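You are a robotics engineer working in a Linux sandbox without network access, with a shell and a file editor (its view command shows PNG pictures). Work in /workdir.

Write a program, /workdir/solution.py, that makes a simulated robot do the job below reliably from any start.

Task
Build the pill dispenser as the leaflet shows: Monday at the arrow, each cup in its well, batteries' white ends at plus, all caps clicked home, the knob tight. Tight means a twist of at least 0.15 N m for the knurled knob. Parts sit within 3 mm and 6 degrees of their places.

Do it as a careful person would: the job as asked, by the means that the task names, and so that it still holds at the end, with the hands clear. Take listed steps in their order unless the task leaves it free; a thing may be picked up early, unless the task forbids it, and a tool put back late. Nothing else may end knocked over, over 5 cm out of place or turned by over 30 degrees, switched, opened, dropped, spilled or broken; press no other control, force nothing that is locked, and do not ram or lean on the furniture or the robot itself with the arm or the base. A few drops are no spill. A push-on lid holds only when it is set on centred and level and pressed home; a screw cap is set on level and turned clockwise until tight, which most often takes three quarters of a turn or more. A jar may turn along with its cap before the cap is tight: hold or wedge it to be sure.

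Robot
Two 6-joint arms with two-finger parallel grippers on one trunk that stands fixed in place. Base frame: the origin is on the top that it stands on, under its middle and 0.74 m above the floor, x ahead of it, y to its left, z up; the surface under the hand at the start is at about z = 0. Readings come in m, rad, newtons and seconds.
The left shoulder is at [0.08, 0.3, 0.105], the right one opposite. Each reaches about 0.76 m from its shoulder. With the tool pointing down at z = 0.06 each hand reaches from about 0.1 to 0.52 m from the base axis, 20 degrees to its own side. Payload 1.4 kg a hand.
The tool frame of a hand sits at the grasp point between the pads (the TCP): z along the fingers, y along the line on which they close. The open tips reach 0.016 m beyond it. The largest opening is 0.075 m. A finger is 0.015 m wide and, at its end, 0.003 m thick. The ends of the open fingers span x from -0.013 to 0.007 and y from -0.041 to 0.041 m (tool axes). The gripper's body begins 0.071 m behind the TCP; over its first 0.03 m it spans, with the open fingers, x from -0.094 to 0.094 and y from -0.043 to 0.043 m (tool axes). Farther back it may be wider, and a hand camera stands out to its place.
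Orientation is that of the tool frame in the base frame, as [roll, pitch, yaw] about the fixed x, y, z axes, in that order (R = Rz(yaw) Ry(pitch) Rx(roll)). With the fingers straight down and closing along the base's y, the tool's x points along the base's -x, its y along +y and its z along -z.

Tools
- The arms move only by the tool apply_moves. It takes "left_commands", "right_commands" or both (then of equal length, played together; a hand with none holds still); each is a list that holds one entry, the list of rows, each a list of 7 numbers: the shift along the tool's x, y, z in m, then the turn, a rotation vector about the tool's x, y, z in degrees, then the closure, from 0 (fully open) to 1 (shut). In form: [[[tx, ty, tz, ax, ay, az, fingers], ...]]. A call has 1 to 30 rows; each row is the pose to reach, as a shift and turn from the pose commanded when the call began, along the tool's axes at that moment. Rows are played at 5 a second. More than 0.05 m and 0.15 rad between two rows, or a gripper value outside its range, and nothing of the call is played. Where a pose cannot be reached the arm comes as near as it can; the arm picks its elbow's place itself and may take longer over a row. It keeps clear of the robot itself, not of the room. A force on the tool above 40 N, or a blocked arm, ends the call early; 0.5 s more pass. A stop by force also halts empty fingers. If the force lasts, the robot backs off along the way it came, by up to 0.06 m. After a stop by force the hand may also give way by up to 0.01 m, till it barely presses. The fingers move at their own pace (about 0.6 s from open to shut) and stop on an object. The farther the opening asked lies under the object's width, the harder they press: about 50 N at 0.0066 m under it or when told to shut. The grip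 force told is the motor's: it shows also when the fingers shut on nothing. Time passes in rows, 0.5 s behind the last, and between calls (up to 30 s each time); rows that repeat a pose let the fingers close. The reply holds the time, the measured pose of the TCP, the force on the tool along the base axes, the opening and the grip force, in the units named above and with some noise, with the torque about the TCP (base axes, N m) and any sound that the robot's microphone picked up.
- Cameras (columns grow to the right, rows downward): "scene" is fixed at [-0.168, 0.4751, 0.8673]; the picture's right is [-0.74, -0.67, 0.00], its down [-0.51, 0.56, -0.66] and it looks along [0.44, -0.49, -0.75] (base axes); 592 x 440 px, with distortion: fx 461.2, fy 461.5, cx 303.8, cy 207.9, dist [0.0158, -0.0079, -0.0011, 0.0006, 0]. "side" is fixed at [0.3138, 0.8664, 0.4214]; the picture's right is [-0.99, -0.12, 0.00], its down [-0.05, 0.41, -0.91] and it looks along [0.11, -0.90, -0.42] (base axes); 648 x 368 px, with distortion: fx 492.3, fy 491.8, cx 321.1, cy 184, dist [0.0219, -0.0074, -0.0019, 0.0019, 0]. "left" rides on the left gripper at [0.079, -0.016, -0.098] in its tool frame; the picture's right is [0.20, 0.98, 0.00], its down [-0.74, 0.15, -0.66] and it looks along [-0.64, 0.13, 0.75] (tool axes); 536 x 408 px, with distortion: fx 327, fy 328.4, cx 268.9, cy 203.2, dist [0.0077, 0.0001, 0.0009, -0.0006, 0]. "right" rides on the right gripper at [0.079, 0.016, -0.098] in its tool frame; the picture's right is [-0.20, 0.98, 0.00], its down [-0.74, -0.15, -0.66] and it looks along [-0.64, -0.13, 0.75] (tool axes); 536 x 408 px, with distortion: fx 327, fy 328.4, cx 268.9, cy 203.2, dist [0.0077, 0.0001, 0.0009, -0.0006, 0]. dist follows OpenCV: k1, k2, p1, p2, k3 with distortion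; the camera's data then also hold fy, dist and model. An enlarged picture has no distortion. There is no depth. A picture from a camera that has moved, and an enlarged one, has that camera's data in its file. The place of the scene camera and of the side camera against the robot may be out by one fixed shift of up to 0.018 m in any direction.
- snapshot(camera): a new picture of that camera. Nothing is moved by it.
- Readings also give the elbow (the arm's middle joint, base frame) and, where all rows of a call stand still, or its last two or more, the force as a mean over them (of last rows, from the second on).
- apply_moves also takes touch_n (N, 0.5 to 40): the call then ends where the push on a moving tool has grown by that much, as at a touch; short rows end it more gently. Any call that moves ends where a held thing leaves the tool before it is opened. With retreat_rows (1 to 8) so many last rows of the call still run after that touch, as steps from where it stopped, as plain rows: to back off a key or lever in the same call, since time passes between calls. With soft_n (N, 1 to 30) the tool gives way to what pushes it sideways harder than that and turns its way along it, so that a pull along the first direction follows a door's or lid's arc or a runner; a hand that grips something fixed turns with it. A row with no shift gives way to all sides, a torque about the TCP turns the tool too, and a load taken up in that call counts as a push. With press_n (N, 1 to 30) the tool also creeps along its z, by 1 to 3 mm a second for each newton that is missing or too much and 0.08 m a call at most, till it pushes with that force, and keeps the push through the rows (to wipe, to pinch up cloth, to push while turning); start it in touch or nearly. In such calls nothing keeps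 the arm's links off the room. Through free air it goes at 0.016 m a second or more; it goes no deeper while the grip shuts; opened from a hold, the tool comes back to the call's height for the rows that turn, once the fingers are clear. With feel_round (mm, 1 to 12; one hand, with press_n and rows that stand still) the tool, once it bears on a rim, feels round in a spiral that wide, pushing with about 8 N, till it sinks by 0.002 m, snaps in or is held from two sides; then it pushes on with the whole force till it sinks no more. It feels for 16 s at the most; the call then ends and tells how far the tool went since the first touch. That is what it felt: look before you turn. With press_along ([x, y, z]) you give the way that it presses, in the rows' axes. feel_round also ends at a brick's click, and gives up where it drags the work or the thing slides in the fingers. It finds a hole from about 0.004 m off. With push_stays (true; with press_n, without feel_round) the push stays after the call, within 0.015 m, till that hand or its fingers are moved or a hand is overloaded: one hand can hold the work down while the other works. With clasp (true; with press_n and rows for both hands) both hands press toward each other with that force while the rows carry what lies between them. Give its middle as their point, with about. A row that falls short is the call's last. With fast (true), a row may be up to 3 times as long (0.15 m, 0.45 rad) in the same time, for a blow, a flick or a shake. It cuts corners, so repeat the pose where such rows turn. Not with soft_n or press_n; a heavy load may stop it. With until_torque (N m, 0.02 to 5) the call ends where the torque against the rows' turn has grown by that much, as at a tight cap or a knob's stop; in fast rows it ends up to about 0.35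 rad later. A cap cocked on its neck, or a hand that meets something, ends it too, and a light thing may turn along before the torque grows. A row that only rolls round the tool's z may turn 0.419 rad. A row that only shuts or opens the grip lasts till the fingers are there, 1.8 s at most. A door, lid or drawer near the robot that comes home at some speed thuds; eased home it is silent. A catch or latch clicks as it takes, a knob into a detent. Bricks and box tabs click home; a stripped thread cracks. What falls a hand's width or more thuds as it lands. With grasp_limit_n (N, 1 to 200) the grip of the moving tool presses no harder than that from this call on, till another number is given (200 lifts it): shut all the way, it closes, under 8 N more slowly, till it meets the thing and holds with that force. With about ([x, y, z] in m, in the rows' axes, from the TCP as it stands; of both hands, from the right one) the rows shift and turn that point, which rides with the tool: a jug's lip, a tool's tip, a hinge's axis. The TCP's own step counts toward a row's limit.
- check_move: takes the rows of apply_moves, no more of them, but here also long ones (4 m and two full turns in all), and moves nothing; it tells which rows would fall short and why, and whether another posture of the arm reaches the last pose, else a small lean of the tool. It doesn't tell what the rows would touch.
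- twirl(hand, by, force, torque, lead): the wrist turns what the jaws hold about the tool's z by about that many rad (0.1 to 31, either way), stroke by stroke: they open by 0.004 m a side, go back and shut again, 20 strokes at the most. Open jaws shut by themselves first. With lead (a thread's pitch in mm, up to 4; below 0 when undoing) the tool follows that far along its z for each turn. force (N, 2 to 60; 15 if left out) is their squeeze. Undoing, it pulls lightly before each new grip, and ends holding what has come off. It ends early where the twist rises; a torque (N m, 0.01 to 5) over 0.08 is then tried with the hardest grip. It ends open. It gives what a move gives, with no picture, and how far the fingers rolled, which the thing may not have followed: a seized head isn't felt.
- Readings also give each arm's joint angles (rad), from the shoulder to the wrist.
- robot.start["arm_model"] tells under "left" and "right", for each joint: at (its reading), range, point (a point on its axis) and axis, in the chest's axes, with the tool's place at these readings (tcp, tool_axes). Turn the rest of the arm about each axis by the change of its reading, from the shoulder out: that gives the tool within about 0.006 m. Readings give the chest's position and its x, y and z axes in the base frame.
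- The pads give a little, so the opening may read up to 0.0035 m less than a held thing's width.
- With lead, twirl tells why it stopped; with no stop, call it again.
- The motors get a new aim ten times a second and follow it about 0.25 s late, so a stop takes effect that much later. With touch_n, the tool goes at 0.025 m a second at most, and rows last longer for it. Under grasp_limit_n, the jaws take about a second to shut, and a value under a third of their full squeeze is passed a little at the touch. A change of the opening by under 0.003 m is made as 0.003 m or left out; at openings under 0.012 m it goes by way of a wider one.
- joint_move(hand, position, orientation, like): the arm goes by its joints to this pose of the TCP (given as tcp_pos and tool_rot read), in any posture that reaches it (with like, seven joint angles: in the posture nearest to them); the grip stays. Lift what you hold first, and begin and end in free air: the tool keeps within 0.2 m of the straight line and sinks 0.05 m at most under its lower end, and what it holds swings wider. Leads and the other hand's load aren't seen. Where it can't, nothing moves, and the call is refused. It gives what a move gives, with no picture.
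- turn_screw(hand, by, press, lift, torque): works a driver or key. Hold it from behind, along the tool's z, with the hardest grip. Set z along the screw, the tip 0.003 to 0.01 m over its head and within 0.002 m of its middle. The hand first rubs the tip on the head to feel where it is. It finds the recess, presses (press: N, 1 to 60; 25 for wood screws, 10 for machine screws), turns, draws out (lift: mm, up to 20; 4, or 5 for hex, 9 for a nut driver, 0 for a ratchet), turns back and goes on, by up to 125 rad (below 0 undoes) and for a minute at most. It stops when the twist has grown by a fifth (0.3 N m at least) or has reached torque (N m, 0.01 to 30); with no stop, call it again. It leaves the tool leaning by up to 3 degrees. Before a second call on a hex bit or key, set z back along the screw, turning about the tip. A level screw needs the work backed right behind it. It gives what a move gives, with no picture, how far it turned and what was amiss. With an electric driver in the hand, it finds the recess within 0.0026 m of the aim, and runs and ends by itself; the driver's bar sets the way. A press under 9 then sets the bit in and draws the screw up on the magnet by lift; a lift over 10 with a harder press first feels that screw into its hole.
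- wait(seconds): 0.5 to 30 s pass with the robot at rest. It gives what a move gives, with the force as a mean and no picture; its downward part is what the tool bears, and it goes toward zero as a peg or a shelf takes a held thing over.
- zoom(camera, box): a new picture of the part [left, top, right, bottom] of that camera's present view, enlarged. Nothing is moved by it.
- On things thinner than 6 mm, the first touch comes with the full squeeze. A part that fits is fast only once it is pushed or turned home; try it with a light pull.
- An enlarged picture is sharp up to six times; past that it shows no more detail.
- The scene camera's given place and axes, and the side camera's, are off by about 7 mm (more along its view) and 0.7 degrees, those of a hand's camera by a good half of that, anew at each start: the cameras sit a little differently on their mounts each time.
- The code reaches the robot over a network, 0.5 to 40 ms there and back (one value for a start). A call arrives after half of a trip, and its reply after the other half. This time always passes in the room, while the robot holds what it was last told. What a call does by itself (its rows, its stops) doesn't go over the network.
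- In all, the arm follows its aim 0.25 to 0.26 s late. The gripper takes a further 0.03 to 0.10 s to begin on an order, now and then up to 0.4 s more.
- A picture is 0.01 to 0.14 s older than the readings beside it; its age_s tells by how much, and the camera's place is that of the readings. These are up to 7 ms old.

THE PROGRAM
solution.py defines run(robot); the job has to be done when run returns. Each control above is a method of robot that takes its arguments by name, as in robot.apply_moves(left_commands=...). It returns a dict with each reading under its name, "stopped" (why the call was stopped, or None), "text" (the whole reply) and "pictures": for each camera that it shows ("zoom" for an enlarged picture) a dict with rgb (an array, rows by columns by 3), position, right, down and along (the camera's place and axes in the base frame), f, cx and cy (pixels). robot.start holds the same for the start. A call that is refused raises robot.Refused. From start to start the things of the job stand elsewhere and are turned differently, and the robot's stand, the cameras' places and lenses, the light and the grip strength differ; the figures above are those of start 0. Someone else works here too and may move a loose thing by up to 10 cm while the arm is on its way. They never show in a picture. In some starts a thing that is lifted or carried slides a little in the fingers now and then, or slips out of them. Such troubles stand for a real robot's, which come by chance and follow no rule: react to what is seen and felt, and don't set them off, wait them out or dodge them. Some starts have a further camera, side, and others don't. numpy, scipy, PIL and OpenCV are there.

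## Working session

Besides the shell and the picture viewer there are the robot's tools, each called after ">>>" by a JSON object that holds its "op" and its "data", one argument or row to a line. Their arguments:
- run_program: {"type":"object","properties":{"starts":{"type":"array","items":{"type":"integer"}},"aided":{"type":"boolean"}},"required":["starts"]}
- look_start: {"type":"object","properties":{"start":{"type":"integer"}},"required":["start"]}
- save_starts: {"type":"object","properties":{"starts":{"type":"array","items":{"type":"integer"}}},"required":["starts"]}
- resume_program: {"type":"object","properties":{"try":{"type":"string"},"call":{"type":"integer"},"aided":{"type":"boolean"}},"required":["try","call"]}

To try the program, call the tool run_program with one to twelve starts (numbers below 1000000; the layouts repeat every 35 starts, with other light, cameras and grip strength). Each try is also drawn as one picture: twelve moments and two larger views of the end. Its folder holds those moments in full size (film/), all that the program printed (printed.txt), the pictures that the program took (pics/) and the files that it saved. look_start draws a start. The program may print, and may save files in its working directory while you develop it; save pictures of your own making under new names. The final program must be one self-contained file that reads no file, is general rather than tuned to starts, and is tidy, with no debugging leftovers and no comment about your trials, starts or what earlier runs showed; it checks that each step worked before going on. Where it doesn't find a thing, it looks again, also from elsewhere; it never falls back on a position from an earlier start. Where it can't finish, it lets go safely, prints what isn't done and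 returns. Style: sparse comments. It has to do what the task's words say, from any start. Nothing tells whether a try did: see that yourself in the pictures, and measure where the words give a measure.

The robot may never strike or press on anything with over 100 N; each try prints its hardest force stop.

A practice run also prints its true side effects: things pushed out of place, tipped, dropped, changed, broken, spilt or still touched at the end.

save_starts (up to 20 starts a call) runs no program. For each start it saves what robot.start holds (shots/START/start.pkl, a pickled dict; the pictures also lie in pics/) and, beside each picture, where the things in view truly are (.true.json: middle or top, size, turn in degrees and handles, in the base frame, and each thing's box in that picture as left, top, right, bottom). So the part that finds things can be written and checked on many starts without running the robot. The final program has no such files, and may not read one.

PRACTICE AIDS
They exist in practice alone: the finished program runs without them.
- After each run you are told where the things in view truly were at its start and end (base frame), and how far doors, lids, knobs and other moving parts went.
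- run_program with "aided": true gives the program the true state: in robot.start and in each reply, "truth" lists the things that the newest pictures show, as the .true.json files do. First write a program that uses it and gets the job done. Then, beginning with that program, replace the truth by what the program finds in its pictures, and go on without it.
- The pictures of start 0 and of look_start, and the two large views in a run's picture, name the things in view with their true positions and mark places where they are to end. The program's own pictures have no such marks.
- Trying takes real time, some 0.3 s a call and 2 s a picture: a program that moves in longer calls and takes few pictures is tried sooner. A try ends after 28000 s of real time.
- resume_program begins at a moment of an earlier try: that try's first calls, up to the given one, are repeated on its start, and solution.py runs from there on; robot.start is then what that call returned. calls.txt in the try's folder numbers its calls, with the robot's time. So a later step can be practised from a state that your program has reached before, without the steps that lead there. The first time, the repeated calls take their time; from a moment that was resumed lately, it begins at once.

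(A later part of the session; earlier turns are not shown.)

View /workdir/v/a.jpg

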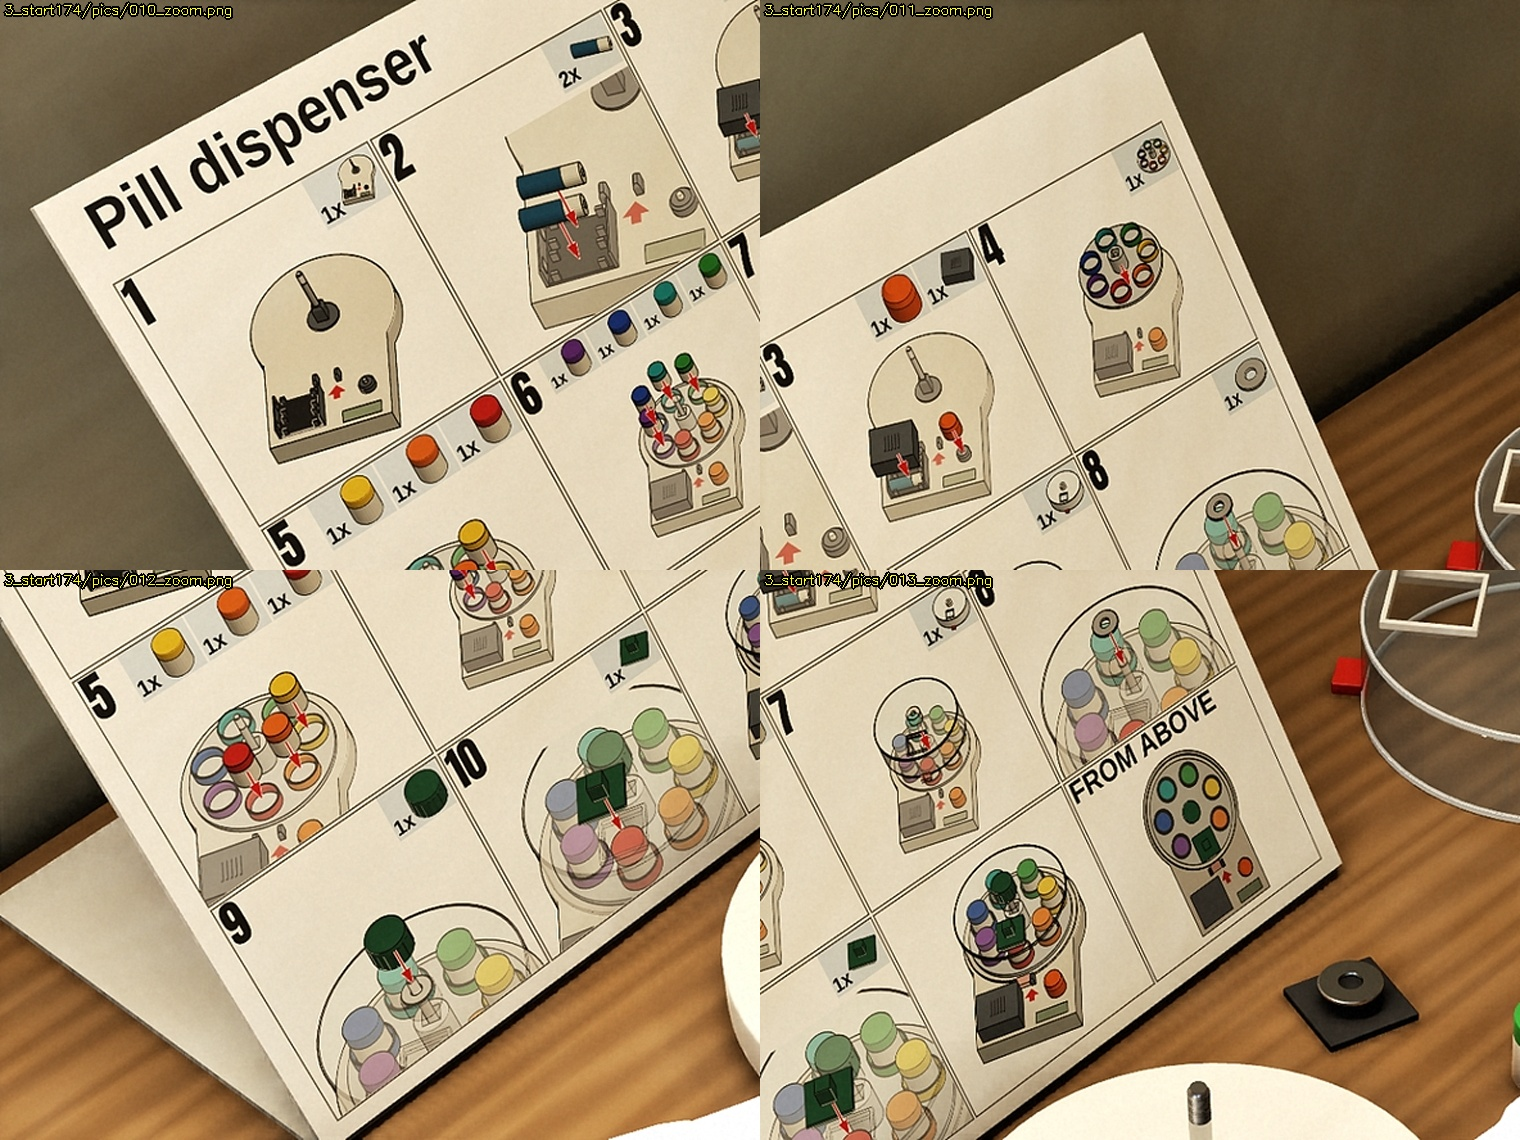

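```bash
cd /workdir; cat src/10_geom.py src/20_solids.py src/50_arm.py
```

```text
"""Builds the weekly pill dispenser in the order of its leaflet.

Every part has a small solid model. The hand cameras fit these models to the edges in their pictures, so that a held
part is steered against its seat as one camera sees both, whatever the error of the arm's own readings.
"""
import copy
import itertools
import re
from functools import partial

import cv2
import numpy as np
from scipy.optimize import least_squares, linear_sum_assignment
from scipy.sparse.csgraph import shortest_path
from scipy.spatial import ConvexHull
from scipy.spatial.transform import Rotation

MM, DEG = 0.001, np.pi / 180
EYE = np.eye(3)
UP = np.array([0.0, 0.0, 1.0])


class Trouble(Exception):
    """A step did not go as meant."""


class NoWay(Trouble):
    """The arm can't get there."""


class InVain(Trouble):
    """A search, or a run of tries, has come to nothing."""


class Lost(Trouble):
    """A part is not where it was."""

    def __init__(self, part):
        super().__init__(f'the {part.name} is not where it was')
        self.part = part


# ---------------------------------------------------------------- geometry (on single poses or stacks of them)

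def about_axis(axis, angle):
    R, i, j = np.zeros(np.shape(angle) + (3, 3)), (axis + 1) % 3, (axis + 2) % 3
    R[..., axis, axis] = 1
    R[..., i, i] = R[..., j, j] = np.cos(angle)
    R[..., j, i], R[..., i, j] = np.sin(angle), -np.sin(angle)
    return R


rx, ry, rz = (partial(about_axis, axis) for axis in range(3))


def vector(*parts):
    return np.stack(np.broadcast_arrays(*parts), -1).astype(float)


def frame(R=EYE, p=(0, 0, 0)):
    T = np.zeros(np.broadcast_shapes(np.shape(R)[:-2], np.shape(p)[:-1]) + (4, 4))
    T[..., :3, :3], T[..., :3, 3], T[..., 3, 3] = R, p, 1
    return T


def shift(x=0.0, y=0.0, z=0.0):
    return frame(EYE, vector(x, y, z))


def flat(x, y, yaw=0.0, z=0.0):
    return frame(rz(yaw), vector(x, y, z))


def inv(T):
    R = T[..., :3, :3].swapaxes(-1, -2)
    return frame(R, -(R @ T[..., :3, 3:])[..., 0])


def apply(T, points):
    stacked = T.ndim > 2 and np.ndim(points) > 1
    return points @ T[..., :3, :3].swapaxes(-1, -2) + (T[..., None, :3, 3] if stacked else T[..., :3, 3])


def norm(v):
    return np.sqrt(np.square(v).sum(-1))


def unit(v):
    return v / np.maximum(norm(v), 1e-12)[..., None]


def wrap(angle, period=2 * np.pi):
    return (angle + period / 2) % period - period / 2


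def yaw_of(T):
    return np.arctan2(T[..., 1, 0] - T[..., 0, 1], T[..., 0, 0] + T[..., 1, 1])


def lean_of(T):
    return np.arccos(np.clip(T[..., 2, 2], -1, 1))


def levelled(T, z=0.0):
    return flat(T[0, 3], T[1, 3], yaw_of(T), z)


def nudged(T, step):
    """T after a shift step[:3] and a turn step[3:] about its origin, both in the outer axes."""
    return frame(Rotation.from_rotvec(step[..., 3:]).as_matrix() @ T[..., :3, :3], T[..., :3, 3] + step[..., :3])


def between(A, B):
    """The step that nudges A onto B."""
    turn = Rotation.from_matrix(B[..., :3, :3] @ A[..., :3, :3].swapaxes(-1, -2)).as_rotvec()
    return np.concatenate([B[..., :3, 3] - A[..., :3, 3], turn], -1)


def leeway(T, pivot, mm, degrees):
    """The covariance of a pose T that may shift along, and turn about, the axes of `pivot` by so much."""
    R, lever = pivot[:3, :3], np.cross(EYE, pivot[:3, 3] - T[:3, 3])
    modes = np.block([[R, lever @ R], [0 * R, R]]) * np.r_[np.multiply(mm, MM), np.multiply(degrees, DEG)]
    return modes @ modes.T


# ---------------------------------------------------------------- solids

class Solid:
    """A convex prism, a cylinder or a tube along the z of its own frame, sized in mm. Without a colour it is clear."""

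    def __init__(self, z, colour, outline=None, radius=0.0, bore=0.0, at=(0, 0), R=EYE, fillet=0.0, edges='sfc'):
        self.z = np.array(z, float) * MM
        self.colour = None if colour is None else np.array(colour, float)
        self.radius, self.bore, self.fillet = radius * MM, bore * MM, fillet * MM
        self.T = frame(R, np.r_[at, 0][:3] * MM)
        self.edges = edges  # which to look for: s silhouettes, f the foot's rim, c creases; e: light or dark, either way
        self.outline = None if outline is None else np.array(outline, float) * MM
        if outline is not None:
            self.sides = np.roll(self.outline, -1, 0) - self.outline
            self.normals = np.c_[unit(self.sides)[:, ::-1] * [1, -1], np.zeros(len(outline))]
            self.offsets = (self.normals[:, :2] * self.outline).sum(1)
        ring = self.radius * rz(np.arange(16) * np.pi / 8)[:, :2, 0] if outline is None else self.outline
        self.corners = np.concatenate([np.c_[ring, np.full(len(ring), height)] for height in self.z])
        self.reach = norm(ring).max()

    def distance(self, points):
        if self.outline is None:
            out = norm(points[..., :2])
            aside = np.maximum(out - self.radius, self.bore - out) if self.bore else out - self.radius
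        else:
            aside = (points @ self.normals.T - self.offsets).max(-1)
        above = np.maximum(points[..., 2] - self.z[1], self.z[0] - points[..., 2])
        return np.where((aside > 0) & (above > 0), np.hypot(aside, above), np.maximum(aside, above))

    def hit(self, eye, rays):
        """Where rays enter the solid (inf if never), and whether they enter by an end face."""
        with np.errstate(divide='ignore', invalid='ignore'):
            a, b = (self.z[:, None] - eye[2]) / rays[:, 2]
            face, leave = np.minimum(a, b), np.maximum(a, b)
            if self.outline is None:
                near, far = self.crossing(eye, rays, self.radius)
            else:
                slope = rays @ self.normals.T
                t = (self.offsets - self.normals @ eye) / slope
                near, far = np.where(slope < 0, t, -np.inf).max(1), np.where(slope >= 0, t, np.inf).min(1)
            enter = np.maximum(face, near)
            if self.bore:
                near, exit_ = self.crossing(eye, rays, self.bore)
                enter = np.where((near < enter) & (enter < exit_), exit_, enter)
            return np.where((enter < np.minimum(leave, far)) & (enter > 0), enter, np.inf), enter == face

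    @staticmethod
    def crossing(eye, rays, radius):
        a, b = (rays[:, :2] ** 2).sum(1), rays[:, :2] @ eye[:2]
        root = np.sqrt(b * b - a * (eye[:2] @ eye[:2] - radius ** 2))
        return (-b - root) / a, (-b + root) / a

    def rims(self, eye, spacing):
        """Points on the edges that face the eye: as if sharp, as rounded, and their directions."""
        pieces = []

        def add(points, along, one, other):
            pieces.append(np.stack(np.broadcast_arrays(points, along, one, other)))

        def line(a, b, one, other):
            n = int(norm(b - a) / spacing + 0.6)
            add(a + (np.arange(n)[:, None] + 0.5) / max(n, 1) * (b - a), unit(b - a), one, other)

        if self.outline is None:
            for radius, sign in ((self.radius, 1), (self.bore, -1)):
                n = max(int(2 * np.pi * radius / spacing), 8) if radius else 0
                a = (np.arange(n) + 0.3) * 2 * np.pi / max(n, 1)
                out = np.c_[np.cos(a), np.sin(a), 0 * a]
                for z, end in zip(self.z, (-UP, UP)):
                    add(out * radius + UP * z, np.cross(UP, out), end, out * sign)
        else:
            for k, (corner, side) in enumerate(zip(self.outline, self.sides)):
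                for z, end in zip(self.z, (-UP, UP)):
                    line(np.r_[corner, z], np.r_[corner + side, z], end, self.normals[k])
                line(np.r_[corner, self.z[0]], np.r_[corner, self.z[1]], self.normals[k - 1], self.normals[k])
        sharp, along, one, other = np.concatenate(pieces, 1)
        facing = ((eye - sharp) * one).sum(1) > 0, ((eye - sharp) * other).sum(1) > 0
        crease = facing[0] & facing[1]
        wanted = np.where(one[:, 2] < 0, 'f' in self.edges, 's' in self.edges)
        keep = (facing[0] != facing[1]) & wanted | crease & ('c' in self.edges) & (along[:, 2] == 0)
        outward = unit(np.cross(along, eye - sharp))
        outward *= np.sign((outward * (one + other)).sum(1))[:, None]
        outward[crease] = unit(one + other)[crease]
        found = [np.stack([sharp, sharp + self.fillet * (outward - one - other), along])[:, keep]]
        if self.outline is None and 's' in self.edges and norm(eye[:2]) > self.radius:
            pieces.clear()
            for sign in (-1, 1):
                a = np.arctan2(eye[1], eye[0]) + sign * np.arccos(self.radius / norm(eye[:2]))
                foot = self.radius * np.array([np.cos(a), np.sin(a), 0])
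                line(foot + UP * (self.z[0] + self.fillet), foot + UP * (self.z[1] - self.fillet), UP, UP)
            found.append(np.concatenate(pieces, 1)[[0, 0, 1]])
        return np.concatenate(found, 1)


class Dome(Solid):
    """The upper half of an ellipsoid that stands on z[0]."""

    def to_ball(self, eye):
        scale = np.array([self.radius, self.radius, np.ptp(self.z)])
        return (eye - UP * self.z[0]) / scale, scale

    def hit(self, eye, rays):
        eye, scale = self.to_ball(eye)
        a, b = ((rays / scale) ** 2).sum(1), rays / scale @ eye
        with np.errstate(invalid='ignore'):
            enter = (-b - np.sqrt(b * b - a * (eye @ eye - 1))) / a
            return np.where(enter > 0, enter, np.inf), enter < 0

    def rims(self, eye, spacing):
        eye, scale = self.to_ball(eye)
        across = unit(np.cross(eye, [0.6, 0.8, 0.0]))
        a = np.arange(0, 2 * np.pi, spacing / self.radius)[:, None]
        out = np.cos(a) * across + np.sin(a) * np.cross(unit(eye), across)
        points = (eye / (eye @ eye) + out * np.sqrt(max(1 - 1 / (eye @ eye), 0))) * scale + UP * self.z[0]
        return np.stack([points, points, unit(np.cross(eye, out) * scale)])[:, points[:, 2] > self.z[0]]


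def box(x, y, z, colour, **more):
    a, b = (x[1] - x[0]) / 2, (y[1] - y[0]) / 2
    return Solid(z, colour, [(-a, -b), (a, -b), (a, b), (-a, b)], at=(np.mean(x), np.mean(y)), **more)


def block(at, size, z, colour, **more):
    return box(at[0] + np.array([-0.5, 0.5]) * size[0], at[1] + np.array([-0.5, 0.5]) * size[1], z, colour, **more)


def disc(radius, z, colour, **more):
    return Solid(z, colour, radius=radius, **more)


def placed(solids, T):
    copies = [copy.copy(solid) for solid in solids]
    for solid in copies:
        solid.T = T @ solid.T
    return copies


def distance_to(solids, points, limit):
    """How far each point is from the nearest solid, up to a limit."""
    shape, points = points.shape[:-1], points.reshape(-1, 3)
    least = np.full(len(points), float(limit))
    x, y, z = np.ascontiguousarray(points.T)
    for solid in solids:
        corners = apply(solid.T, solid.corners)
        low, high = corners.min(0) - limit, corners.max(0) + limit
        near = np.flatnonzero((z < high[2]) & (y > low[1]) & (y < high[1]) & (x > low[0]) & (x < high[0]))
        if len(near):
            least[near] = np.minimum(least[near], solid.distance((points[near] - solid.T[:3, 3]) @ solid.T[:3, :3]))
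    return least.reshape(shape)


# ---------------------------------------------------------------- the arms

FLIP = np.diag([-1.0, 1.0, -1.0])
WRIST = np.array([0.044, 0.0, 0.1663])
LOW = np.array([-2.583, -1.535, 0.58, -1.535, 0.6, -2.059])
HIGH = np.array([3.019, 2.059, 3.0, 1.535, 2.55, 2.059])
UPPER, FORE, FORE_UP, LINK = 0.264, np.hypot(0.245, 0.06), np.arctan2(0.06, 0.245), 0.074
OPEN = 0.075
STIFFNESS = np.array([80, 80, 80, 10, 10, 10])  # of the joints, in N m per rad
FRICTION = np.array([3.5, 7, 7, 5.5, 5, 4.5]) * 0.001  # by how much they usually trail their aim

# Joint offsets, the sag of two wrist joints, a shift of the whole arm and a last tweak of the camera's mount
USUAL = np.r_[np.zeros(6), -5.2 * DEG, -10 * DEG, np.zeros(9)]
SPREAD = np.r_[np.array([0.8, 0.6, 0.6, 3.5, 3, 2, 1.2, 2.5]) * DEG, [25 * MM] * 3, [0.4 * MM] * 3, [0.35 * DEG] * 3]

# Balls (x, y, z, radius) round one finger, y from its pad, and round the rest of the hand
FINGER = np.array([(1, 2, 12, 5), (-4, 2, 8, 5), (2, 2.5, 4, 6), (-10, 2.5, -2, 7), (1, 3, -8, 8), (-21, 4, -15, 9),
                   (0, 6, -26, 11), (-35, 7, -28, 13), (-58, 9, -42, 16), (-85, 9, -51, 16), (-28, 9, -48, 16),
                   (0, 9, -48, 16)]) * MM
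PALM = np.array([(x, y, -72, 26) for x in (-80, -44, -6) for y in (-26, 26)]
                + [(-44, 0, -105, 42), (-44, 0, -145, 46), (84, -14, -108, 31), (35, -7, -112, 24)]) * MM
BULK = np.r_[7:12, 19:24 + len(PALM)]  # those of a hand's balls that have no business near the table
# Balls round the arm: how far along its skeleton, and radius in mm
LIMBS = np.array([(0.4, 42), (0.7, 42), (1, 56), (2, 50), (2.25, 42), (2.5, 40), (2.75, 42), (3, 52), (4, 56), (5, 46)])
FINGER_HULL = np.array([(x, y, z) for xs, ys, z in (((-7, 5), (-0.5, 4), 17), ((-31, 9), (-0.5, 10), -20),
                                                    ((-100, 14), (-0.5, 24), -55)) for x in xs for y in ys]) * MM


def tool(p, yaw=0.0, tilt=0.0):
    """The tool at p, pointing down but for a tilt toward the heading `yaw`."""
    return frame(rz(yaw) @ ry(-np.asarray(tilt, float)) @ FLIP, p)


def skeleton(side, q):
    """The places of the shoulder, the elbow, the forearm's two ends, the wrist and its motor, and the tool's pose."""
    q = np.moveaxis(q, -1, 0)
    slope, pitch = q[1] + q[2] - np.pi / 2, q[1] + q[2] + q[3] - np.pi
    leans = vector(0, q[1], slope, slope + np.pi / 2, pitch + np.pi, pitch + np.pi / 2)
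    lengths = [0, UPPER, 0.06, 0.245, LINK, 0.072]
    r, z = 0.02 + np.cumsum(lengths * np.sin(leans), -1), 0.105 + np.cumsum(lengths * np.cos(leans), -1)
    heading = -side * q[0]
    joints = vector(0.06 + r * np.cos(heading)[..., None], 0.3 * side + r * np.sin(heading)[..., None], z)
    R = rz(heading) @ ry(pitch) @ rx(side * (q[4] - np.pi / 2)) @ rz(side * q[5]) @ FLIP
    return joints, frame(R, joints[..., 4, :] + R @ WRIST)


def solve(side, T):
    """The joint angles for a pose of the tool; nan where it is too far."""
    x, y, z = np.moveaxis(apply(T, -WRIST) - [0.06, 0.3 * side, 0.105], -1, 0)
    heading = np.arctan2(y, x)
    M = rz(-heading) @ T[..., :3, :3] @ FLIP
    pitch, lean = np.arctan2(M[..., 0, 2], M[..., 2, 2]), -np.arcsin(np.clip(M[..., 1, 2], -1, 1))
    r, z = np.hypot(x, y) - 0.02 + LINK * np.sin(pitch), z + LINK * np.cos(pitch)
    with np.errstate(invalid='ignore'):
        bend = np.arccos((r * r + z * z - UPPER ** 2 - FORE ** 2) / (2 * UPPER * FORE))
    shoulder = np.arctan2(r, z) - np.arctan2(FORE * np.sin(bend), UPPER + FORE * np.cos(bend))
    return vector(-side * heading, shoulder, bend + FORE_UP, pitch + np.pi - shoulder - bend - FORE_UP,
                  np.pi / 2 + side * lean, side * np.arctan2(M[..., 1, 0], M[..., 1, 1]))


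class Arm:
    """One arm with its camera. Joint angles are always as read; poses are true ones, as far as `bias` knows them."""

    def __init__(self, robot, hand):
        self.robot, self.hand, self.side = robot, hand, 1 if hand == 'left' else -1
        self.foot = np.array([0.06, 0.3 * self.side, 0.0])
        self.bias, self.closure = USUAL.copy(), 0.0
        self.load = self.grip = self.choice = self.other = None
        self.finger_views, self.clicks, self.stopped, self.cut_short = [], 0, False, False
        self.shunned = []  # (pose of the tool, cost) where it was refused or had no luck
        self.lag = np.array([[3, 9, 7, 5, 3, 4], [2, 7, 7, 6, 2, 2]]) * 0.001
        self.begin(robot.start)
        self.lens = robot.start['pictures'].get(hand) or robot.snapshot(camera=hand)['pictures'][hand]
        self.nominal_mount = self.finger_mount = inv(self.reading) @ camera_of(self.lens)
        self.bias[8:11] -= self.drift(self.bias)

    def take(self, reply):
        R = Rotation.from_euler('xyz', reply[self.hand + '_tool_rot']).as_matrix()
        self.reading = frame(R, reply[self.hand + '_tcp_pos'])
        self.q, self.gap = solve(self.side, self.reading), reply[self.hand + '_finger_gap']

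    def begin(self, reply):
        """At the start and after a stop, the pose that the robot commands is about the one that it reads."""
        self.take(reply)
        self.command, self.unsure = self.reading, 0.7

    def catch_up(self, before):
        """Corrects the pose thought to be commanded by where a free move from `before` has ended."""
        way = np.clip((self.aim - before) / 0.03, -1, 1)
        lead = np.clip((self.aim - self.q) / FRICTION, 2 * np.maximum(way, 0) - 1, 2 * np.minimum(way, 0) + 1) * FRICTION
        self.command = skeleton(self.side, self.aim + self.unsure * (self.q + lead - self.aim))[1]
        self.unsure = max(0.65 * self.unsure, 0.1)

    def bend(self, q, bias):
        """By how much the true joint angles differ from those read."""
        joints, T = skeleton(self.side, q)
        heading, pitch = -self.side * q[..., 0], q[..., 1:4].sum(-1) - np.pi
        weight = apply(T, np.array([-0.03, 0, -0.11]))
        axes = rz(heading)[..., 1], self.side * (rz(heading) @ ry(pitch))[..., 0]
        levers = weight + 0.44 * joints[..., 4, :] - 1.44 * joints[..., 3, :], weight - joints[..., 4, :]
        sag = [np.cross(axis, lever)[..., 2] for axis, lever in zip(axes, levers)]
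        return bias[:6] + vector(0, 0, 0, bias[6] * sag[0], bias[7] * sag[1], 0)

    def pose_at(self, q, bias=None):
        bias = self.bias if bias is None else bias
        return shift(*bias[8:11]) @ skeleton(self.side, q + self.bend(q, bias))[1]

    def drift(self, bias):
        """The error of the TCP's reading straight ahead of the arm, where it is known to be small."""
        ahead = tool(self.foot + [0.336, 0, 0.12])
        return (self.pose_at(solve(self.side, ahead), bias) - ahead)[:3, 3]

    def joints_for(self, T):
        q = solve(self.side, shift(*-self.bias[8:11]) @ T)
        return q - self.bend(q - self.bias[:6], self.bias)

    def room(self, q):
        """How far the joints are from their ends."""
        both = np.stack([q, q + self.bias[:6]])
        return np.nan_to_num(np.minimum(both - LOW, HIGH - both).min((0, -1)), nan=-1)

    def reluctance(self, T):
        """The cost of coming back to about where it went wrong before."""
        return sum(np.where((norm((T - bad)[..., :3, 3]) < 0.015) & (norm(norm((T - bad)[..., :3, :3])) < 0.3), cost, 0)
                   for bad, cost in self.shunned)

    def heading(self, p):
        return np.arctan2(p[..., 1] - self.foot[1], p[..., 0] - self.foot[0])

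    @property
    def pose(self):
        return self.pose_at(self.q)

    def mount(self, bias=None):
        return nudged(np.eye(4), (self.bias if bias is None else bias)[11:]) @ self.finger_mount

    def find_fingers(self, picture):
        """Learns where the camera sits on the hand from the open fingers in its pictures."""
        self.finger_views.append(View(picture, self.nominal_mount))
        fingers, doubt = finger_model(self.gap), leeway(np.eye(4), self.nominal_mount, [3] * 3, [0.3] * 3)
        fit = Fit(self.finger_views, fingers, np.eye(4), doubt, reach=24)
        fit = Fit(self.finger_views, fingers, np.eye(4), doubt, reach=8, start=fit.T)
        self.finger_mount = inv(fit.T) @ self.nominal_mount

    def balls(self, q, gap, load=None):
        """Centres and radii of balls round the fingers, the rest of the hand, the load and the arm."""
        joints, T = skeleton(self.side, q + self.bend(q, self.bias))
        finger = FINGER + [0, gap / 2, 0, 0]
        hand = np.concatenate([finger, finger * [1, -1, 1, 1], PALM * [1, self.side, 1, 1]] + ([] if load is None else [load]))
        limbs = np.maximum(1 - abs(LIMBS[:, :1] - np.arange(6)), 0) @ joints
        return np.concatenate([apply(T, hand[:, :3]), limbs], -2) + self.bias[8:11], np.r_[hand[:, 3], LIMBS[:, 1] * MM]

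    def commands(self, path, closure):
        steps = between(np.eye(4), inv(self.command) @ skeleton(self.side, path)[1])
        for before, turn in zip(steps[:, 3:], steps[1:, 3:]):
            if norm(turn - before) > np.pi:  # past half a turn: go on the same way round
                turn -= 2 * np.pi * unit(turn)
        return {self.hand + '_commands': [np.c_[steps[:, :3], steps[:, 3:] / DEG, np.full(len(steps), closure)].tolist()]}

    def refusals(self, path, gap=None):
        """The numbers of the rows, of 30 at most, that the robot would not reach."""
        reply = self.robot.check_move(**self.commands(path, self.closure if gap is None else 1 - gap / OPEN))
        listed = re.search(r'fall short: row ([\d, ]+)', reply['text'])
        return [int(row) - 1 for row in re.findall(r'\d+', listed[1])] if listed else []

    def play(self, path, gap=None, **options):
        """Runs through rows of joint angles, up to the last that is in reach."""
        if gap is not None:
            self.closure = float(np.clip(1 - gap / OPEN, 0, 1))
        for batch in np.split(np.asarray(path), range(30, len(path), 30)):
            refused = self.refusals(batch) if abs(batch - self.aim).max() > 1e-6 else []
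            count = max(set(range(-1, len(batch))) - set(refused)) + 1
            whole, batch = count == len(batch), batch[:count] if count else self.aim[None]
            reply = self.robot.apply_moves(**self.commands(batch, self.closure), **options)
            self.take(reply)
            self.clicks += any(sound in reply['text'].partition('heard')[2] for sound in ('snap', 'click'))
            self.stopped, self.cut_short = bool(reply['stopped']), bool(reply['stopped']) or not whole
            self.command = skeleton(self.side, batch[-1])[1]
            if self.stopped:
                self.begin(reply)
                self.other.begin(reply)
            if self.load and not self.load.home and self.gap < self.load.width - 6 * MM:
                part, self.load = self.load, None
                part.place = levelled(self.pose @ self.grip)
                raise Lost(part)
            if self.cut_short:
                break

    @property
    def aim(self):
        return solve(self.side, self.command)

    def rows_to(self, goal, start=None, step=0.042):
        """Rows along a straight line in joint space, none longer than a row may be."""
        start = self.aim if start is None else start
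        fine = skeleton(self.side, np.linspace(start, goal, 25))[1]
        moves = between(fine[:-1], fine[1:])
        count = int(24 * max(norm(moves[:, :3]).max() / step, norm(moves[:, 3:]).max() / 0.135)) + 1
        return np.linspace(start, goal, count + 1)[1:]

    def follow(self, poses, free=False, force=0.0, **options):
        """Runs through true poses, each joint's aim led by as much as its friction makes it trail."""
        path = self.joints_for(np.asarray(poses))
        if not (path[:, 2] > FORE_UP + 0.1).all():
            raise NoWay('out of reach')
        way = np.clip(np.diff(path, axis=0, prepend=[self.q]) / 0.001, -1, 1)
        which = (way > 0).astype(int), np.arange(6)
        aims = path + way * self.lag[which] + self.give(path, force)
        self.play(np.concatenate([self.rows_to(aim, before) for aim, before in zip(aims, [self.aim, *aims])]), **options)
        if free and not self.cut_short:
            last = which[0][-1], which[1]
            self.lag[last] = np.clip(self.lag[last] + 0.5 * way[-1] * (path[-1] - self.q), -0.006, 0.024)

    def glide(self, T, step=0.015, **options):
        """Moves the tool straight to T; returns by how much the pads are short of it."""
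        move = between(self.pose, T)
        count = int(max(norm(move[:3]) / step, norm(move[3:]) / 0.1)) + 1
        self.follow(nudged(self.pose, np.arange(1, count + 1)[:, None] / count * move), **options)
        return apply(T, PINCH) - apply(self.pose, PINCH)

    def give(self, q, force):
        """How far the soft joints must be aimed past q for the pads to push straight down with that force."""
        height = lambda q: apply(skeleton(self.side, q)[1], PINCH)[..., 2]
        return -force * (height(q[..., None, :] + 1e-4 * np.eye(6)) - height(q)[..., None]) / 1e-4 / STIFFNESS

    def push(self, force):
        """Presses straight down from where the tool is, and eases off again."""
        start, give = self.q, self.give(self.q, force)
        give += np.clip(give / 0.01, -1, 1) * self.lag.mean(0)
        self.play(start + give * np.minimum(np.linspace(0.2, 1.3, 7), 1)[:, None])
        self.play(np.linspace(self.aim, self.q, 4)[1:])

    def set_gap(self, gap, **options):
        self.play([self.aim], gap, **options)

    def view(self, points=None):
        """A picture from the hand's camera, enlarged to just hold these points."""
        size = np.array(self.lens['rgb'].shape[1::-1])
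        low, high = np.zeros(2), size
        if points is not None:
            pixels = np.clip(Camera(self.lens, self.pose @ self.mount()).pixel(points), 0, size)
            span = size * np.clip((np.ptp(pixels, axis=0) / size).max(), 0.25, 1)
            low = np.clip((pixels.min(0) + pixels.max(0) - span) / 2, 0, size - span)
            high = low + span
        corners = np.r_[low, high].round().astype(int).tolist()
        return self.view_of(self.robot.zoom(camera=self.hand, box=corners)['pictures']['zoom'])

    def view_of(self, picture):
        self.reading = camera_of(picture) @ inv(self.nominal_mount)
        self.q = solve(self.side, self.reading)
        view = View(picture, self.pose @ self.mount())
        view.arm, view.q, view.hand = self, self.q, self.pose
        for s, part in itertools.product((-1, 1), (np.s_[:8], np.s_[4:])):
            view.hide(apply(self.pose, (FINGER_HULL[part] + [0, self.gap / 2, 0]) * [1, s, 1]), 1.2 * MM)
        view.hide(apply(self.pose, np.array(list(itertools.product((-95, 8), (-70, 70), (-54, -75)))) * MM), 1.2 * MM)
        return view
```

```bash
cd /workdir; cat src/40_vision.py src/75_search.py
```

```text
# ---------------------------------------------------------------- fitting models to pictures

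TONES = np.array([[0.2, 0.2, 0.2], [0.71, -0.71, 0.0], [0.41, 0.41, -0.82]])


def tones(rgb):
    """Log colour, with brightness played down so that shadows matter little."""
    return (np.log(np.asarray(rgb, np.float32) + 22) @ TONES.T).astype(np.float32)


class Camera:
    """A pinhole camera at the pose T."""

    def __init__(self, picture, T):
        self.f, self.centre, self.T = picture['f'], np.array([picture['cx'], picture['cy']]), T
        self.size = np.array(picture['rgb'].shape[1::-1])

    @property
    def eye(self):
        return self.T[:3, 3]

    def depth(self, points):
        return (points - self.eye) @ self.T[:3, 2]

    def pixel(self, points):
        c = (points - self.eye) @ self.T[:3, :3]
        return self.f * c[..., :2] / np.maximum(c[..., 2:], 1e-3) + self.centre

    def rays(self, pixels):
        xy = (pixels - self.centre) / self.f
        return np.concatenate([xy, np.ones_like(xy[..., :1])], -1) @ self.T[:3, :3].T

    def ground(self, pixels, z=0.0):
        rays = self.rays(pixels)
        return self.eye + rays * ((z - self.eye[2]) / np.minimum(rays[..., 2], -1e-3))[..., None]


def camera_of(picture):
    return frame(np.c_[picture['right'], picture['down'], picture['along']], picture['position'])


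class View(Camera):
    """An undistorted picture; `hidden` marks what the robot itself covers in it."""

    def __init__(self, picture, T=None):
        super().__init__(picture, camera_of(picture) if T is None else T)
        self.picture, self.rgb = picture, picture['rgb']
        self.tones = cv2.GaussianBlur(tones(self.rgb), (0, 0), 0.7)
        self.hidden = np.zeros(self.rgb.shape[:2], np.uint8)

    def hide(self, points, margin):
        hull = cv2.convexHull(np.clip(self.pixel(points), -9000, 9000).round().astype(np.int32))
        cv2.fillConvexPoly(self.hidden, hull, 1)
        cv2.polylines(self.hidden, [np.r_[hull, hull[:1]]], True, 1,
                      int(2 * margin * self.f / max(self.depth(points).max(), 0.1)) + 1)

    def shows(self, pixels, border=3):
        inside = ((pixels >= border) & (pixels <= self.size - 1 - border)).all(-1)
        at = np.clip(pixels, 0, self.size - 1).astype(int)
        return inside & (self.hidden[at[..., 1], at[..., 0]] == 0)

    def sample(self, image, pixels):
        pixels = np.asarray(pixels, np.float32)
        return cv2.remap(image, pixels[..., 0], pixels[..., 1], cv2.INTER_LINEAR, borderMode=cv2.BORDER_REPLICATE)


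def cast(scene, eye, rays):
    """Depth, number of the solid and shaded colour that each ray meets first."""
    depth, which = np.full(len(rays), np.inf), np.full(len(rays), -1)
    colour = np.tile(np.array(WOOD, float), (len(rays), 1))
    heading = unit(rays)
    for k, solid in enumerate(scene):
        T = solid.T
        middle = T[:3, 3] + T[:3, 2] * solid.z.mean() - eye
        bound = solid.reach ** 2 + np.ptp(solid.z) ** 2 / 4
        near = np.flatnonzero(middle @ middle - (heading @ middle) ** 2 < bound)
        if len(near) and solid.colour is not None:
            t, end = solid.hit((eye - T[:3, 3]) @ T[:3, :3], rays[near] @ T[:3, :3])
            first = t < depth[near]
            near, upright = near[first], abs(T[2, 2]) > 0.7
            depth[near], which[near] = t[first], k
            colour[near] = solid.colour * np.where(end[first] == upright, 1.0, 0.62)[:, None]
    return depth, which, colour


class Edges:
    """The visible edge points of a model at a pose, each with the colour step expected across it."""

    def __init__(self, view, solids, T, around=(), spacing=6.0, border=3):
        scene = placed(solids, T)
        pieces, owner = [np.zeros((3, 0, 3))], []
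        for k, solid in enumerate(scene):
            S = solid.T
            distance = view.depth(S[:3, 3] + S[:3, 2] * solid.z.mean())
            if solid.edges and distance > 0.03:
                rims = solid.rims(apply(inv(S), view.eye), spacing * distance / view.f) @ S[:3, :3].T
                rims[:2] += S[:3, 3]
                pieces.append(rims)
                owner += [k] * rims.shape[1]
        sharp, points, along = np.concatenate(pieces, 1)
        pixels = view.pixel(points)
        index = np.flatnonzero(view.shows(pixels, border) & (view.depth(points) > 0.03))
        sharp, owner, pixels = sharp[index], np.array(owner, int)[index], pixels[index]
        normals = unit(view.pixel(points[index] + along[index] * 1e-4) - pixels)[:, ::-1] * [1, -1]
        distance = view.depth(sharp)
        aside = normals * (0.2 * MM * view.f / distance)[:, None]
        rays = view.rays(np.r_[view.pixel(sharp) + aside, view.pixel(sharp) - aside])
        depth, which, colour = (np.stack(np.split(a, 2)) for a in cast(scene + list(around), view.eye, rays))
        either = np.array(['e' in solid.edges for solid in solids])[owner]
        step = np.where(either[:, None], [0.25, 0, 0], tones(colour[0]) - tones(colour[1]))
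        curve = np.sqrt(0.5 * MM * np.array([solid.radius for solid in solids]))[owner]
        free = depth > distance - 1.5 * MM - curve * (which == owner)
        keep = (which == owner).any(0) & free.all(0) & (norm(step) > 0.12)
        self.local, self.pixels, self.normals = apply(inv(T), points[index[keep]]), pixels[keep], normals[keep]
        self.contrast, self.tint, self.either = norm(step[keep]), unit(step[keep]), either[keep]
        self.view = view

    def __len__(self):
        return len(self.local)

    def measure(self, reach):
        """Offsets (px) and strengths (0 to 1) of the likeliest edges along each normal."""
        view, steps = self.view, np.arange(-reach - 2, reach + 3)
        line = self.pixels[:, None] + steps[None, :, None] * self.normals[:, None]
        along = self.normals[:, None, ::-1] * [1.5, -1.5]
        profile = sum(view.sample(view.tones, line + k * along) for k in (-1.5, -0.5, 0.5, 1.5)) / 4
        change = profile[:, 2:] - profile[:, :-2]
        size = norm(change)
        agree = np.clip((change * self.tint[:, None]).sum(2) / (size + 1e-6), self.either[:, None], 1)[:, 1:-1]
        before, here, after = size[:, :-2], size[:, 1:-1], size[:, 2:]
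        peak = (here > before) & (here >= after) & view.shows(line[:, 2:-2], 1)
        light = 1 - 22 * np.exp(-profile[:, 2:-2, 0] / 0.6)
        clear = (here / (0.13 * self.contrast[:, None] * light ** 2 + 0.04)) ** 4
        strength = clear / (1 + clear) * (0.15 + 0.85 * agree ** 1.5) * peak
        offset = steps[2:-2] + np.clip(0.5 * (before - after) / np.minimum(before - 2 * here + after, -1e-6), -1, 1)
        best = np.argsort(-strength, 1)[:, :4]
        self.offsets, self.strengths = np.take_along_axis(offset, best, 1), np.take_along_axis(strength, best, 1)

    def misses(self, T, blur):
        """At pose T: how far the picture's edges lie off (px), how much each counts, and the slopes by a step of T."""
        view, points = self.view, apply(T, self.local)
        moved = ((view.pixel(points) - self.pixels) * self.normals).sum(1)
        off = self.offsets - moved[:, None]
        weight = self.strengths * np.exp(-0.5 * (off / blur) ** 2)
        total = weight.sum(1)
        c = (points - view.eye) @ view.T[:3, :3]
        slope = np.c_[self.normals, -(self.normals * c[:, :2]).sum(1) / c[:, 2]] * view.f / c[:, 2:] @ view.T[:3, :3].T
        return ((weight * off).sum(1) / (total + 1e-9), np.minimum(total, 1),
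                np.c_[slope, np.cross(points - T[:3, 3], slope)])


class Fit:
    """A model's pose as fitted to one or more views; `doubt` is the covariance of the guess."""

    def __init__(self, views, solids, guess, doubt, around=(), reach=8, start=None):
        prior = np.linalg.inv(doubt)
        T = guess if start is None else start
        self.T, self.score, self.count, self.doubt, self.edges = T, 0.0, 0, doubt, []
        for blurs in ((reach * 0.7, reach * 0.5, reach * 0.35, reach * 0.25), (2.0, 1.6, 1.2, 1.0, 0.9, 0.9)):
            edges = [e for e in (Edges(view, solids, T, around) for view in views) if len(e)]
            if sum(map(len, edges)) < 6:
                return
            for e in edges:
                e.measure(int(np.ceil(blurs[0] * 1.5)) + 1)
            for blur in blurs:
                for _ in range(2):
                    miss, weight, slope = map(np.concatenate, zip(*(e.misses(T, max(blur, 1.0)) for e in edges)))
                    scaled = slope.T * weight / (4 + blur ** 2)
                    info = scaled @ slope + prior
                    T = nudged(T, np.linalg.solve(info, scaled @ miss + prior @ between(T, guess)))
        self.T, self.doubt, self.edges = T, np.linalg.inv(info), edges
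        weight = np.concatenate([e.misses(T, 1.5)[1] for e in edges])
        self.score, self.count = weight.mean(), len(weight)


def slide(view, solids, poses, reach, around=(), keep=1):
    """Slides each pose across the picture by up to `reach` (m); returns the best as (score, pose)."""
    middle = poses[0][:3, 3] + poses[0][:3, 2] * solids[0].z[1]
    scale = view.f / max(view.depth(middle), 0.05)
    shrink = int(np.clip(max(scale * 1.2 * MM, scale * reach / 36), 1, 8) + 0.5)
    n = int(np.ceil(scale * reach / shrink))
    height, width = view.size[::-1] // shrink
    small = cv2.resize(view.tones[:height * shrink, :width * shrink], (width, height), interpolation=cv2.INTER_AREA)
    small = cv2.GaussianBlur(small, (0, 0), 0.8)
    rise = np.concatenate([cv2.Sobel(small, -1, 1, 0, scale=0.25), cv2.Sobel(small, -1, 0, 1, scale=0.25)], 2)
    rise[view.hidden[:height * shrink:shrink, :width * shrink:shrink] > 0] = 0
    rise = np.pad(rise, ((n + 1, n + 1), (n + 1, n + 1), (0, 0)))
    busy = 1 / (np.sqrt((rise ** 2).sum(2)) + 1e-4)
    far = np.hypot(*np.mgrid[-n:n + 1, -n:n + 1]) / (n + 1)
    results = []
    for T in poses:
        edges = Edges(view, solids, T, around, spacing=max(4.0, 2.5 * shrink))
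        if len(edges) < 6:
            continue
        chosen = np.unique(np.linspace(0, len(edges) - 1, 160).astype(int))
        votes = np.zeros((2 * n + 1, 2 * n + 1), np.float32)
        filters = (edges.normals[:, :, None] * edges.tint[:, None]).reshape(-1, 6).astype(np.float32)
        for k in chosen:
            u, v = np.round((edges.pixels[k] + 0.5) / shrink + 0.5).astype(int)
            window = np.s_[v:v + 2 * n + 1, u:u + 2 * n + 1]
            along = rise[window] @ filters[k]
            along = np.maximum(along, -along * edges.either[k])
            votes += np.minimum(along / (0.3 * edges.contrast[k]), 1) * (along * busy[window]) ** 2
        votes *= (1 - 0.15 * far ** 2) / len(chosen)
        v, u = np.unravel_index(votes.argmax(), votes.shape)
        centre = apply(T, edges.local).mean(0)
        target = view.ground(view.pixel(centre) + (np.array([u, v]) - n) * shrink, centre[2])
        results.append((float(votes.max()), shift(*(target - centre)) @ T))
    return sorted(results, key=lambda r: -r[0])[:keep]


def likeness(view, points, colour):
    """How near the picture's colour at these points is to that colour, from 0 to 1."""
    off = (view.sample(view.tones, view.pixel(points)) - tones(colour)) * [0.5, 1, 1]
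    return np.exp(-(off ** 2).sum(-1) / 0.3 ** 2)


def colour_match(view, part, T):
    """How well the hue and the mottle of a part's patch are borne out, from 0 to 1."""
    colour, radius, middle = part.patch
    points = apply(T, middle + rz(np.arange(60) * 2.4)[:, :, 0] * np.linspace(0.1, 0.7, 60)[:, None] * radius)
    seen, wanted = view.sample(view.tones, view.pixel(points)[None])[0, :, 1:] @ [1, 1j], tones(colour)[1:] @ [1, 1j]
    if part.mottle is None:
        return np.exp(-(max(abs(seen - wanted).mean() - 0.17, 0) / 0.15) ** 2) if part.radius < 0.06 else 1.0
    strongest = seen[np.argsort(-abs(seen - 0.2 - 0.4j))[:24]].mean()
    uneven = max(abs(seen.std() / abs(strongest) - part.mottle) - 0.06, 0)
    return np.exp(-(np.angle(strongest / wanted) / (16 * DEG)) ** 2 - (uneven / 0.15) ** 2)


def patches(view, patch, level):
    """The places over that level where the picture shows a patch of that colour and size, the likeliest first."""
    colour, radius, middle = patch
    step = radius / 4
    grid = vector(*np.meshgrid(np.arange(-0.08, 0.72, step), np.arange(-0.96, 0.96, step)), level + middle[2])
    away = view.eye - grid
    seen = view.shows(view.pixel(grid)) & (view.depth(grid) > 0.05) & (away[..., 2] > 0.45 * norm(away))
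    like, ring = likeness(view, grid, colour) * seen, np.hypot(*np.mgrid[-7:8, -7:8])
    inner, outer = (cv2.filter2D(like, -1, mask / mask.sum()) for mask in (ring <= 3.7, abs(ring - 6.2) < 1))
    contrast = inner - outer
    peak = (contrast > 0.12) & (contrast == cv2.dilate(contrast, np.ones((9, 9))))
    return grid[peak][np.argsort(-contrast[peak])[:12]]




SURE, LIKELY = 0.5, 0.33


class Searcher(Watcher):
    """Finds things whose place is not known."""

    def __init__(self, robot):
        super().__init__(robot)
        self.lost = set()
        self.fixed_cameras = {camera: picture['rgb'].shape[1::-1] for camera, picture in robot.start['pictures'].items()
                              if camera in ('scene', 'side')}

    def overview(self, camera):
        """A picture from a fixed camera."""
        reply = self.robot.zoom(camera=camera, box=[0, 0, *self.fixed_cameras[camera]])
        return self.without_arms(View(reply['pictures']['zoom']))

    def find_bench(self, view):
        """Places the bench by its leaflet, with slack for the fixed camera's error."""
        poses = flat(*np.meshgrid([0.42, 0.52, 0.62], np.arange(-0.5, 0.51, 0.1))).reshape(-1, 4, 4)
        fits = [Fit([view], LEAFLET, T, leeway(T, T, [30, 30, 0.2], [0.1, 0.1, 3]) + leeway(T, view.T, [5] * 3, [0.5] * 3),
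                    reach=10) for _, T in slide(view, LEAFLET, poses, 0.08, keep=6)]
        best = max(fits, key=lambda fit: fit.score * np.sqrt(fit.count), default=None)
        if best is not None and best.score > 0.45:
            self.bench = levelled(best.T)
            self.room = MOUNTINGS + [solid for slack in ((0, 0), (-0.035, -0.03), (-0.035, 0.03))
                                     for solid in placed(BENCH, self.bench @ shift(*slack))]

    def refit_bench(self, views):
        views = [view for view in views if len(Edges(view, LEAFLET, self.bench)) > 25]
        doubt, T = leeway(self.bench, self.bench, [20, 20, 0.5], [0.05, 0.05, 2]), self.bench
        for reach in (24, 16, 8):
            fit = Fit(views, LEAFLET, self.bench, doubt, reach=reach, start=T)
            T = fit.T
        if fit.score > 0.35:
            self.bench = levelled(T)
            self.room = MOUNTINGS + placed(BENCH, self.bench)

    def table(self):
        """Points of the table on which parts may lie, and how likely each is to hold one."""
        grid = vector(*np.meshgrid(np.arange(-0.53, 0.15, 0.03), np.arange(-0.52, 0.57, 0.03)), 0.015).reshape(-1, 3)
        cells = apply(self.bench, grid)
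        inner = (abs(grid[:, :2] - [-0.2, 0.02]) < [0.26, 0.47]).all(1)
        free = distance_to(MOUNTINGS + placed(BENCH, self.bench), cells, 0.01) > 0
        return cells[free], np.where(inner, 1.0, 0.25)[free]

    def shown(self, view, cells):
        """Which cells a view shows well."""
        sight_lines = cells + np.linspace(0.05, 0.6, 12)[:, None, None] * (view.eye - cells)
        free = distance_to(MOUNTINGS + placed(LEAFLET, self.bench), sight_lines, 0.02).min(0) > 0.005
        return free & self.in_sight(view, apply(inv(view.T), cells), view.eye - cells) & view.shows(view.pixel(cells), 0)

    @staticmethod
    def in_sight(lens, local, away):
        share = (lens.f * local[..., :2] / np.maximum(local[..., 2:], 1e-3) + lens.centre) / lens.size
        beside_fingers = abs(share[..., 0] - 0.5) > 0.9 * (share[..., 1] - 0.25)
        return (abs(share - 0.5) < 0.44).all(-1) & beside_fingers & (norm(away) < 0.55) & (unit(away)[..., 2] > 0.5)

    def sweep(self, cells, weights):
        """Yields views from the free hands, each time of the weightiest cells that have not been seen yet."""
        closeness = np.exp(-(norm(cells[:, None] - cells) / 0.12) ** 2)
        arm = None
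        while weights.sum() > 1:
            aim = (closeness @ weights * (weights > 0)).argmax()
            options = []
            for seer in (seer for seer in self.arms if seer.load is None):
                T, cost = self.viewpoints(seer, cells[aim], (0.25, 0.32, 0.4, 0.5), (-30, -15, 0, 15), (-20, 0, 20))
                if len(T):
                    camera = T @ seer.mount()
                    seen = self.in_sight(Camera(seer.lens, np.eye(4)), apply(inv(camera), cells), camera[:, None, :3, 3] - cells)
                    cost = 0.3 * cost - seen @ weights / (closeness[aim] @ weights) + 0.15 * self.random.random(len(T))
                    options.append((cost.min() + 0.4 * (seer is not arm), seer, T[cost.argmin()]))
            weights = weights * (1 - 0.7 * closeness[aim])
            if options:
                _, arm, T = min(options, key=lambda option: option[0])
                try:
                    self.give_way(arm)
                    self.travel(arm, T, 0.004)
                except NoWay:
                    continue
                view = self.without_arms(arm.view())
                weights = weights * ~self.shown(view, cells)
                yield view

    def examine(self, view, part, point):
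        """Tries the part with its patch at that point; returns how well it fits, and its pose."""
        _, radius, middle = part.patch
        count = int(min(1500 * part.radius, 35) / part.turns) + 1 if part.turns else 1
        poses = flat(*point[:2], np.arange(count) / count * 2 * np.pi / max(part.turns, 1), point[2]) @ shift(*-middle)
        solids, around, finds = self.whole(part), self.things([part]), [(0.0, None)]
        for vote, T in slide(view, solids, poses, 0.65 * radius, around, 2):
            if vote < 0.15:
                continue
            if part is self.base:
                fit = self.loose_fit(view, solids, T, around)
            else:
                doubt = leeway(T, T, [8, 8, 0.2], [0.1, 0.1, 6 * bool(part.turns) + 0.01])
                fit = Fit([view], solids, T, doubt + leeway(T, view.T, [1] * 3, [0.3] * 3), around, 6)
            shown = view.shows(view.pixel(apply(fit.T, part.corners))).mean() / (0.6 if part is self.base else 0.85)
            finds.append((fit.score * min(shown, 1) * colour_match(view, part, fit.T), levelled(fit.T, T[2, 3])))
        return max(finds, key=lambda find: find[0])

    def plausible(self, view, middle, level, footprint):
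        """Whether there is room to stand on that level, and nothing known is between the camera and `middle`."""
        solids = MOUNTINGS + placed(BENCH, self.bench) + self.things()
        sight_line = middle + np.linspace(0.003, 0.3, 100)[:, None] * unit(view.eye - middle)
        free = distance_to(solids, np.r_[vector(*footprint.T[:2], level + 2 * MM), sight_line], 0.01).min() > 0
        if level > MM:
            return free and distance_to(solids, vector(*middle[:2], level - MM), 0.01) < 0
        return free and (abs(apply(inv(self.bench), middle)[:2] - [-0.2, 0.02]) < [0.38, 0.62]).all()

    def allot(self, finds, parts):
        """Shares the sites of the finds out among the parts so that they fit best in all; returns the least score."""
        sites, best = [], {}
        for score, name, T, view in sorted(finds, key=lambda find: -find[0]):
            part = next((part for part in parts if part.name == name), None)
            if any(twin.name == name and twin.pose is not None and norm((twin.pose - T)[:2, 3]) < 0.025 for twin in self.parts):
                continue
            if part and self.plausible(view, apply(T, part.patch[2]), T[2, 3], apply(T, 0.7 * part.balls[:, :3])):
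                near = [k for k, site in enumerate(sites) if norm(site - T[:2, 3]) < 0.028]
                sites += [] if near else [T[:2, 3]]
                best.setdefault((near[0] if near else len(sites) - 1, name), (score, T))
        table = np.array([[best.get((k, part.name), [0])[0] for k in range(len(sites) + len(parts))] for part in parts])
        rows, columns = linear_sum_assignment(table, maximize=True)
        for part, k in zip(parts, columns):
            part.place = best.get((k, part.name), (0, None))[1]
        return table[rows, columns].min()

    def spot(self, views, parts, levels=(0.0,)):
        """Looks for these parts in one view after the other, and returns the views; those not found get no place."""
        groups = [[part for part in parts if (part.radius > 0.06) == large] for large in (True, False)]
        finds, used = [], []
        for view in views:
            least = 1
            used.append(view)
            for part in parts:
                part.place = None
            for group in filter(None, groups):
                for part, level in itertools.product({part.name: part for part in group}.values(), levels):
                    settled = [apply(T, part.patch[2]) for score, name, T, _ in finds if name == part.name and score > 0.65]
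                    points = [p for p in patches(view, part.patch, level) if self.plausible(view, p, level, p[None])
                              and all(norm(p - earlier) > 1.2 * part.patch[1] for earlier in settled)]
                    for point in points[:3] if part.radius < 0.06 or not settled else []:
                        score, T = self.examine(view, part, point)
                        finds += [(score, part.name, T, view)] * int(score > LIKELY)
                least = min(least, self.allot(finds, group))
            if least > SURE:
                break
        return used

    def find(self, part):
        """Looks for one part round its last place, also on top of wide things; failing that, for all loose parts."""
        cells, weights = self.table()
        near = 0 if part.place is None else norm(cells[:, :2] - part.place[:2, 3]) < 0.12 + part.radius / 2
        tops = {round(s.T[2, 3] + s.z[1], 3) for s in self.things([part]) if s.reach > 0.04 + part.radius and not s.bore}
        overviews = map(self.overview, self.fixed_cameras if part is self.base else ())
        self.spot(itertools.chain(overviews, self.sweep(cells, 0.1 * weights + near)), [part], {0.0, STAND} | tops)
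        if part.place is None and part is not self.base:
            self.spot(self.sweep(cells, weights), self.loose_parts())
        if part.place is None:
            raise InVain(f'the {part.name} is not to be found')

    def locate(self, part):
        """Finds a part again if it was missed."""
        if part in self.lost or part.place is None:
            self.find(part)
            self.lost.discard(part)
            if part is self.base:
                self.inspect(part)

    def loose_parts(self):
        return [part.carrier or part for part in self.parts if not part.home and not self.holder(part)]

    def survey(self):
        """Finds the bench and the base, learns the arms' errors there, and finds the parts."""
        for camera in [*self.fixed_cameras] * 2:
            if self.bench is None:
                self.find_bench(self.overview(camera))
            for arm in self.arms:
                self.rest(arm)
        if self.bench is None:
            raise Trouble('the leaflet is not to be found')
        self.find(self.base)
        album = []
        for arm in self.arms:
            album += self.calibrate(arm, self.base)
            for view in album:
                view.T = view.arm.pose_at(view.q) @ view.arm.mount()
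            self.refit_bench(album)
        cells, weights = self.table()
        for view in album:
            weights = weights * (1 - 0.7 * self.shown(view, cells))
        self.refit_bench(self.spot(itertools.chain(album, self.sweep(cells, weights)), self.loose_parts()))
```

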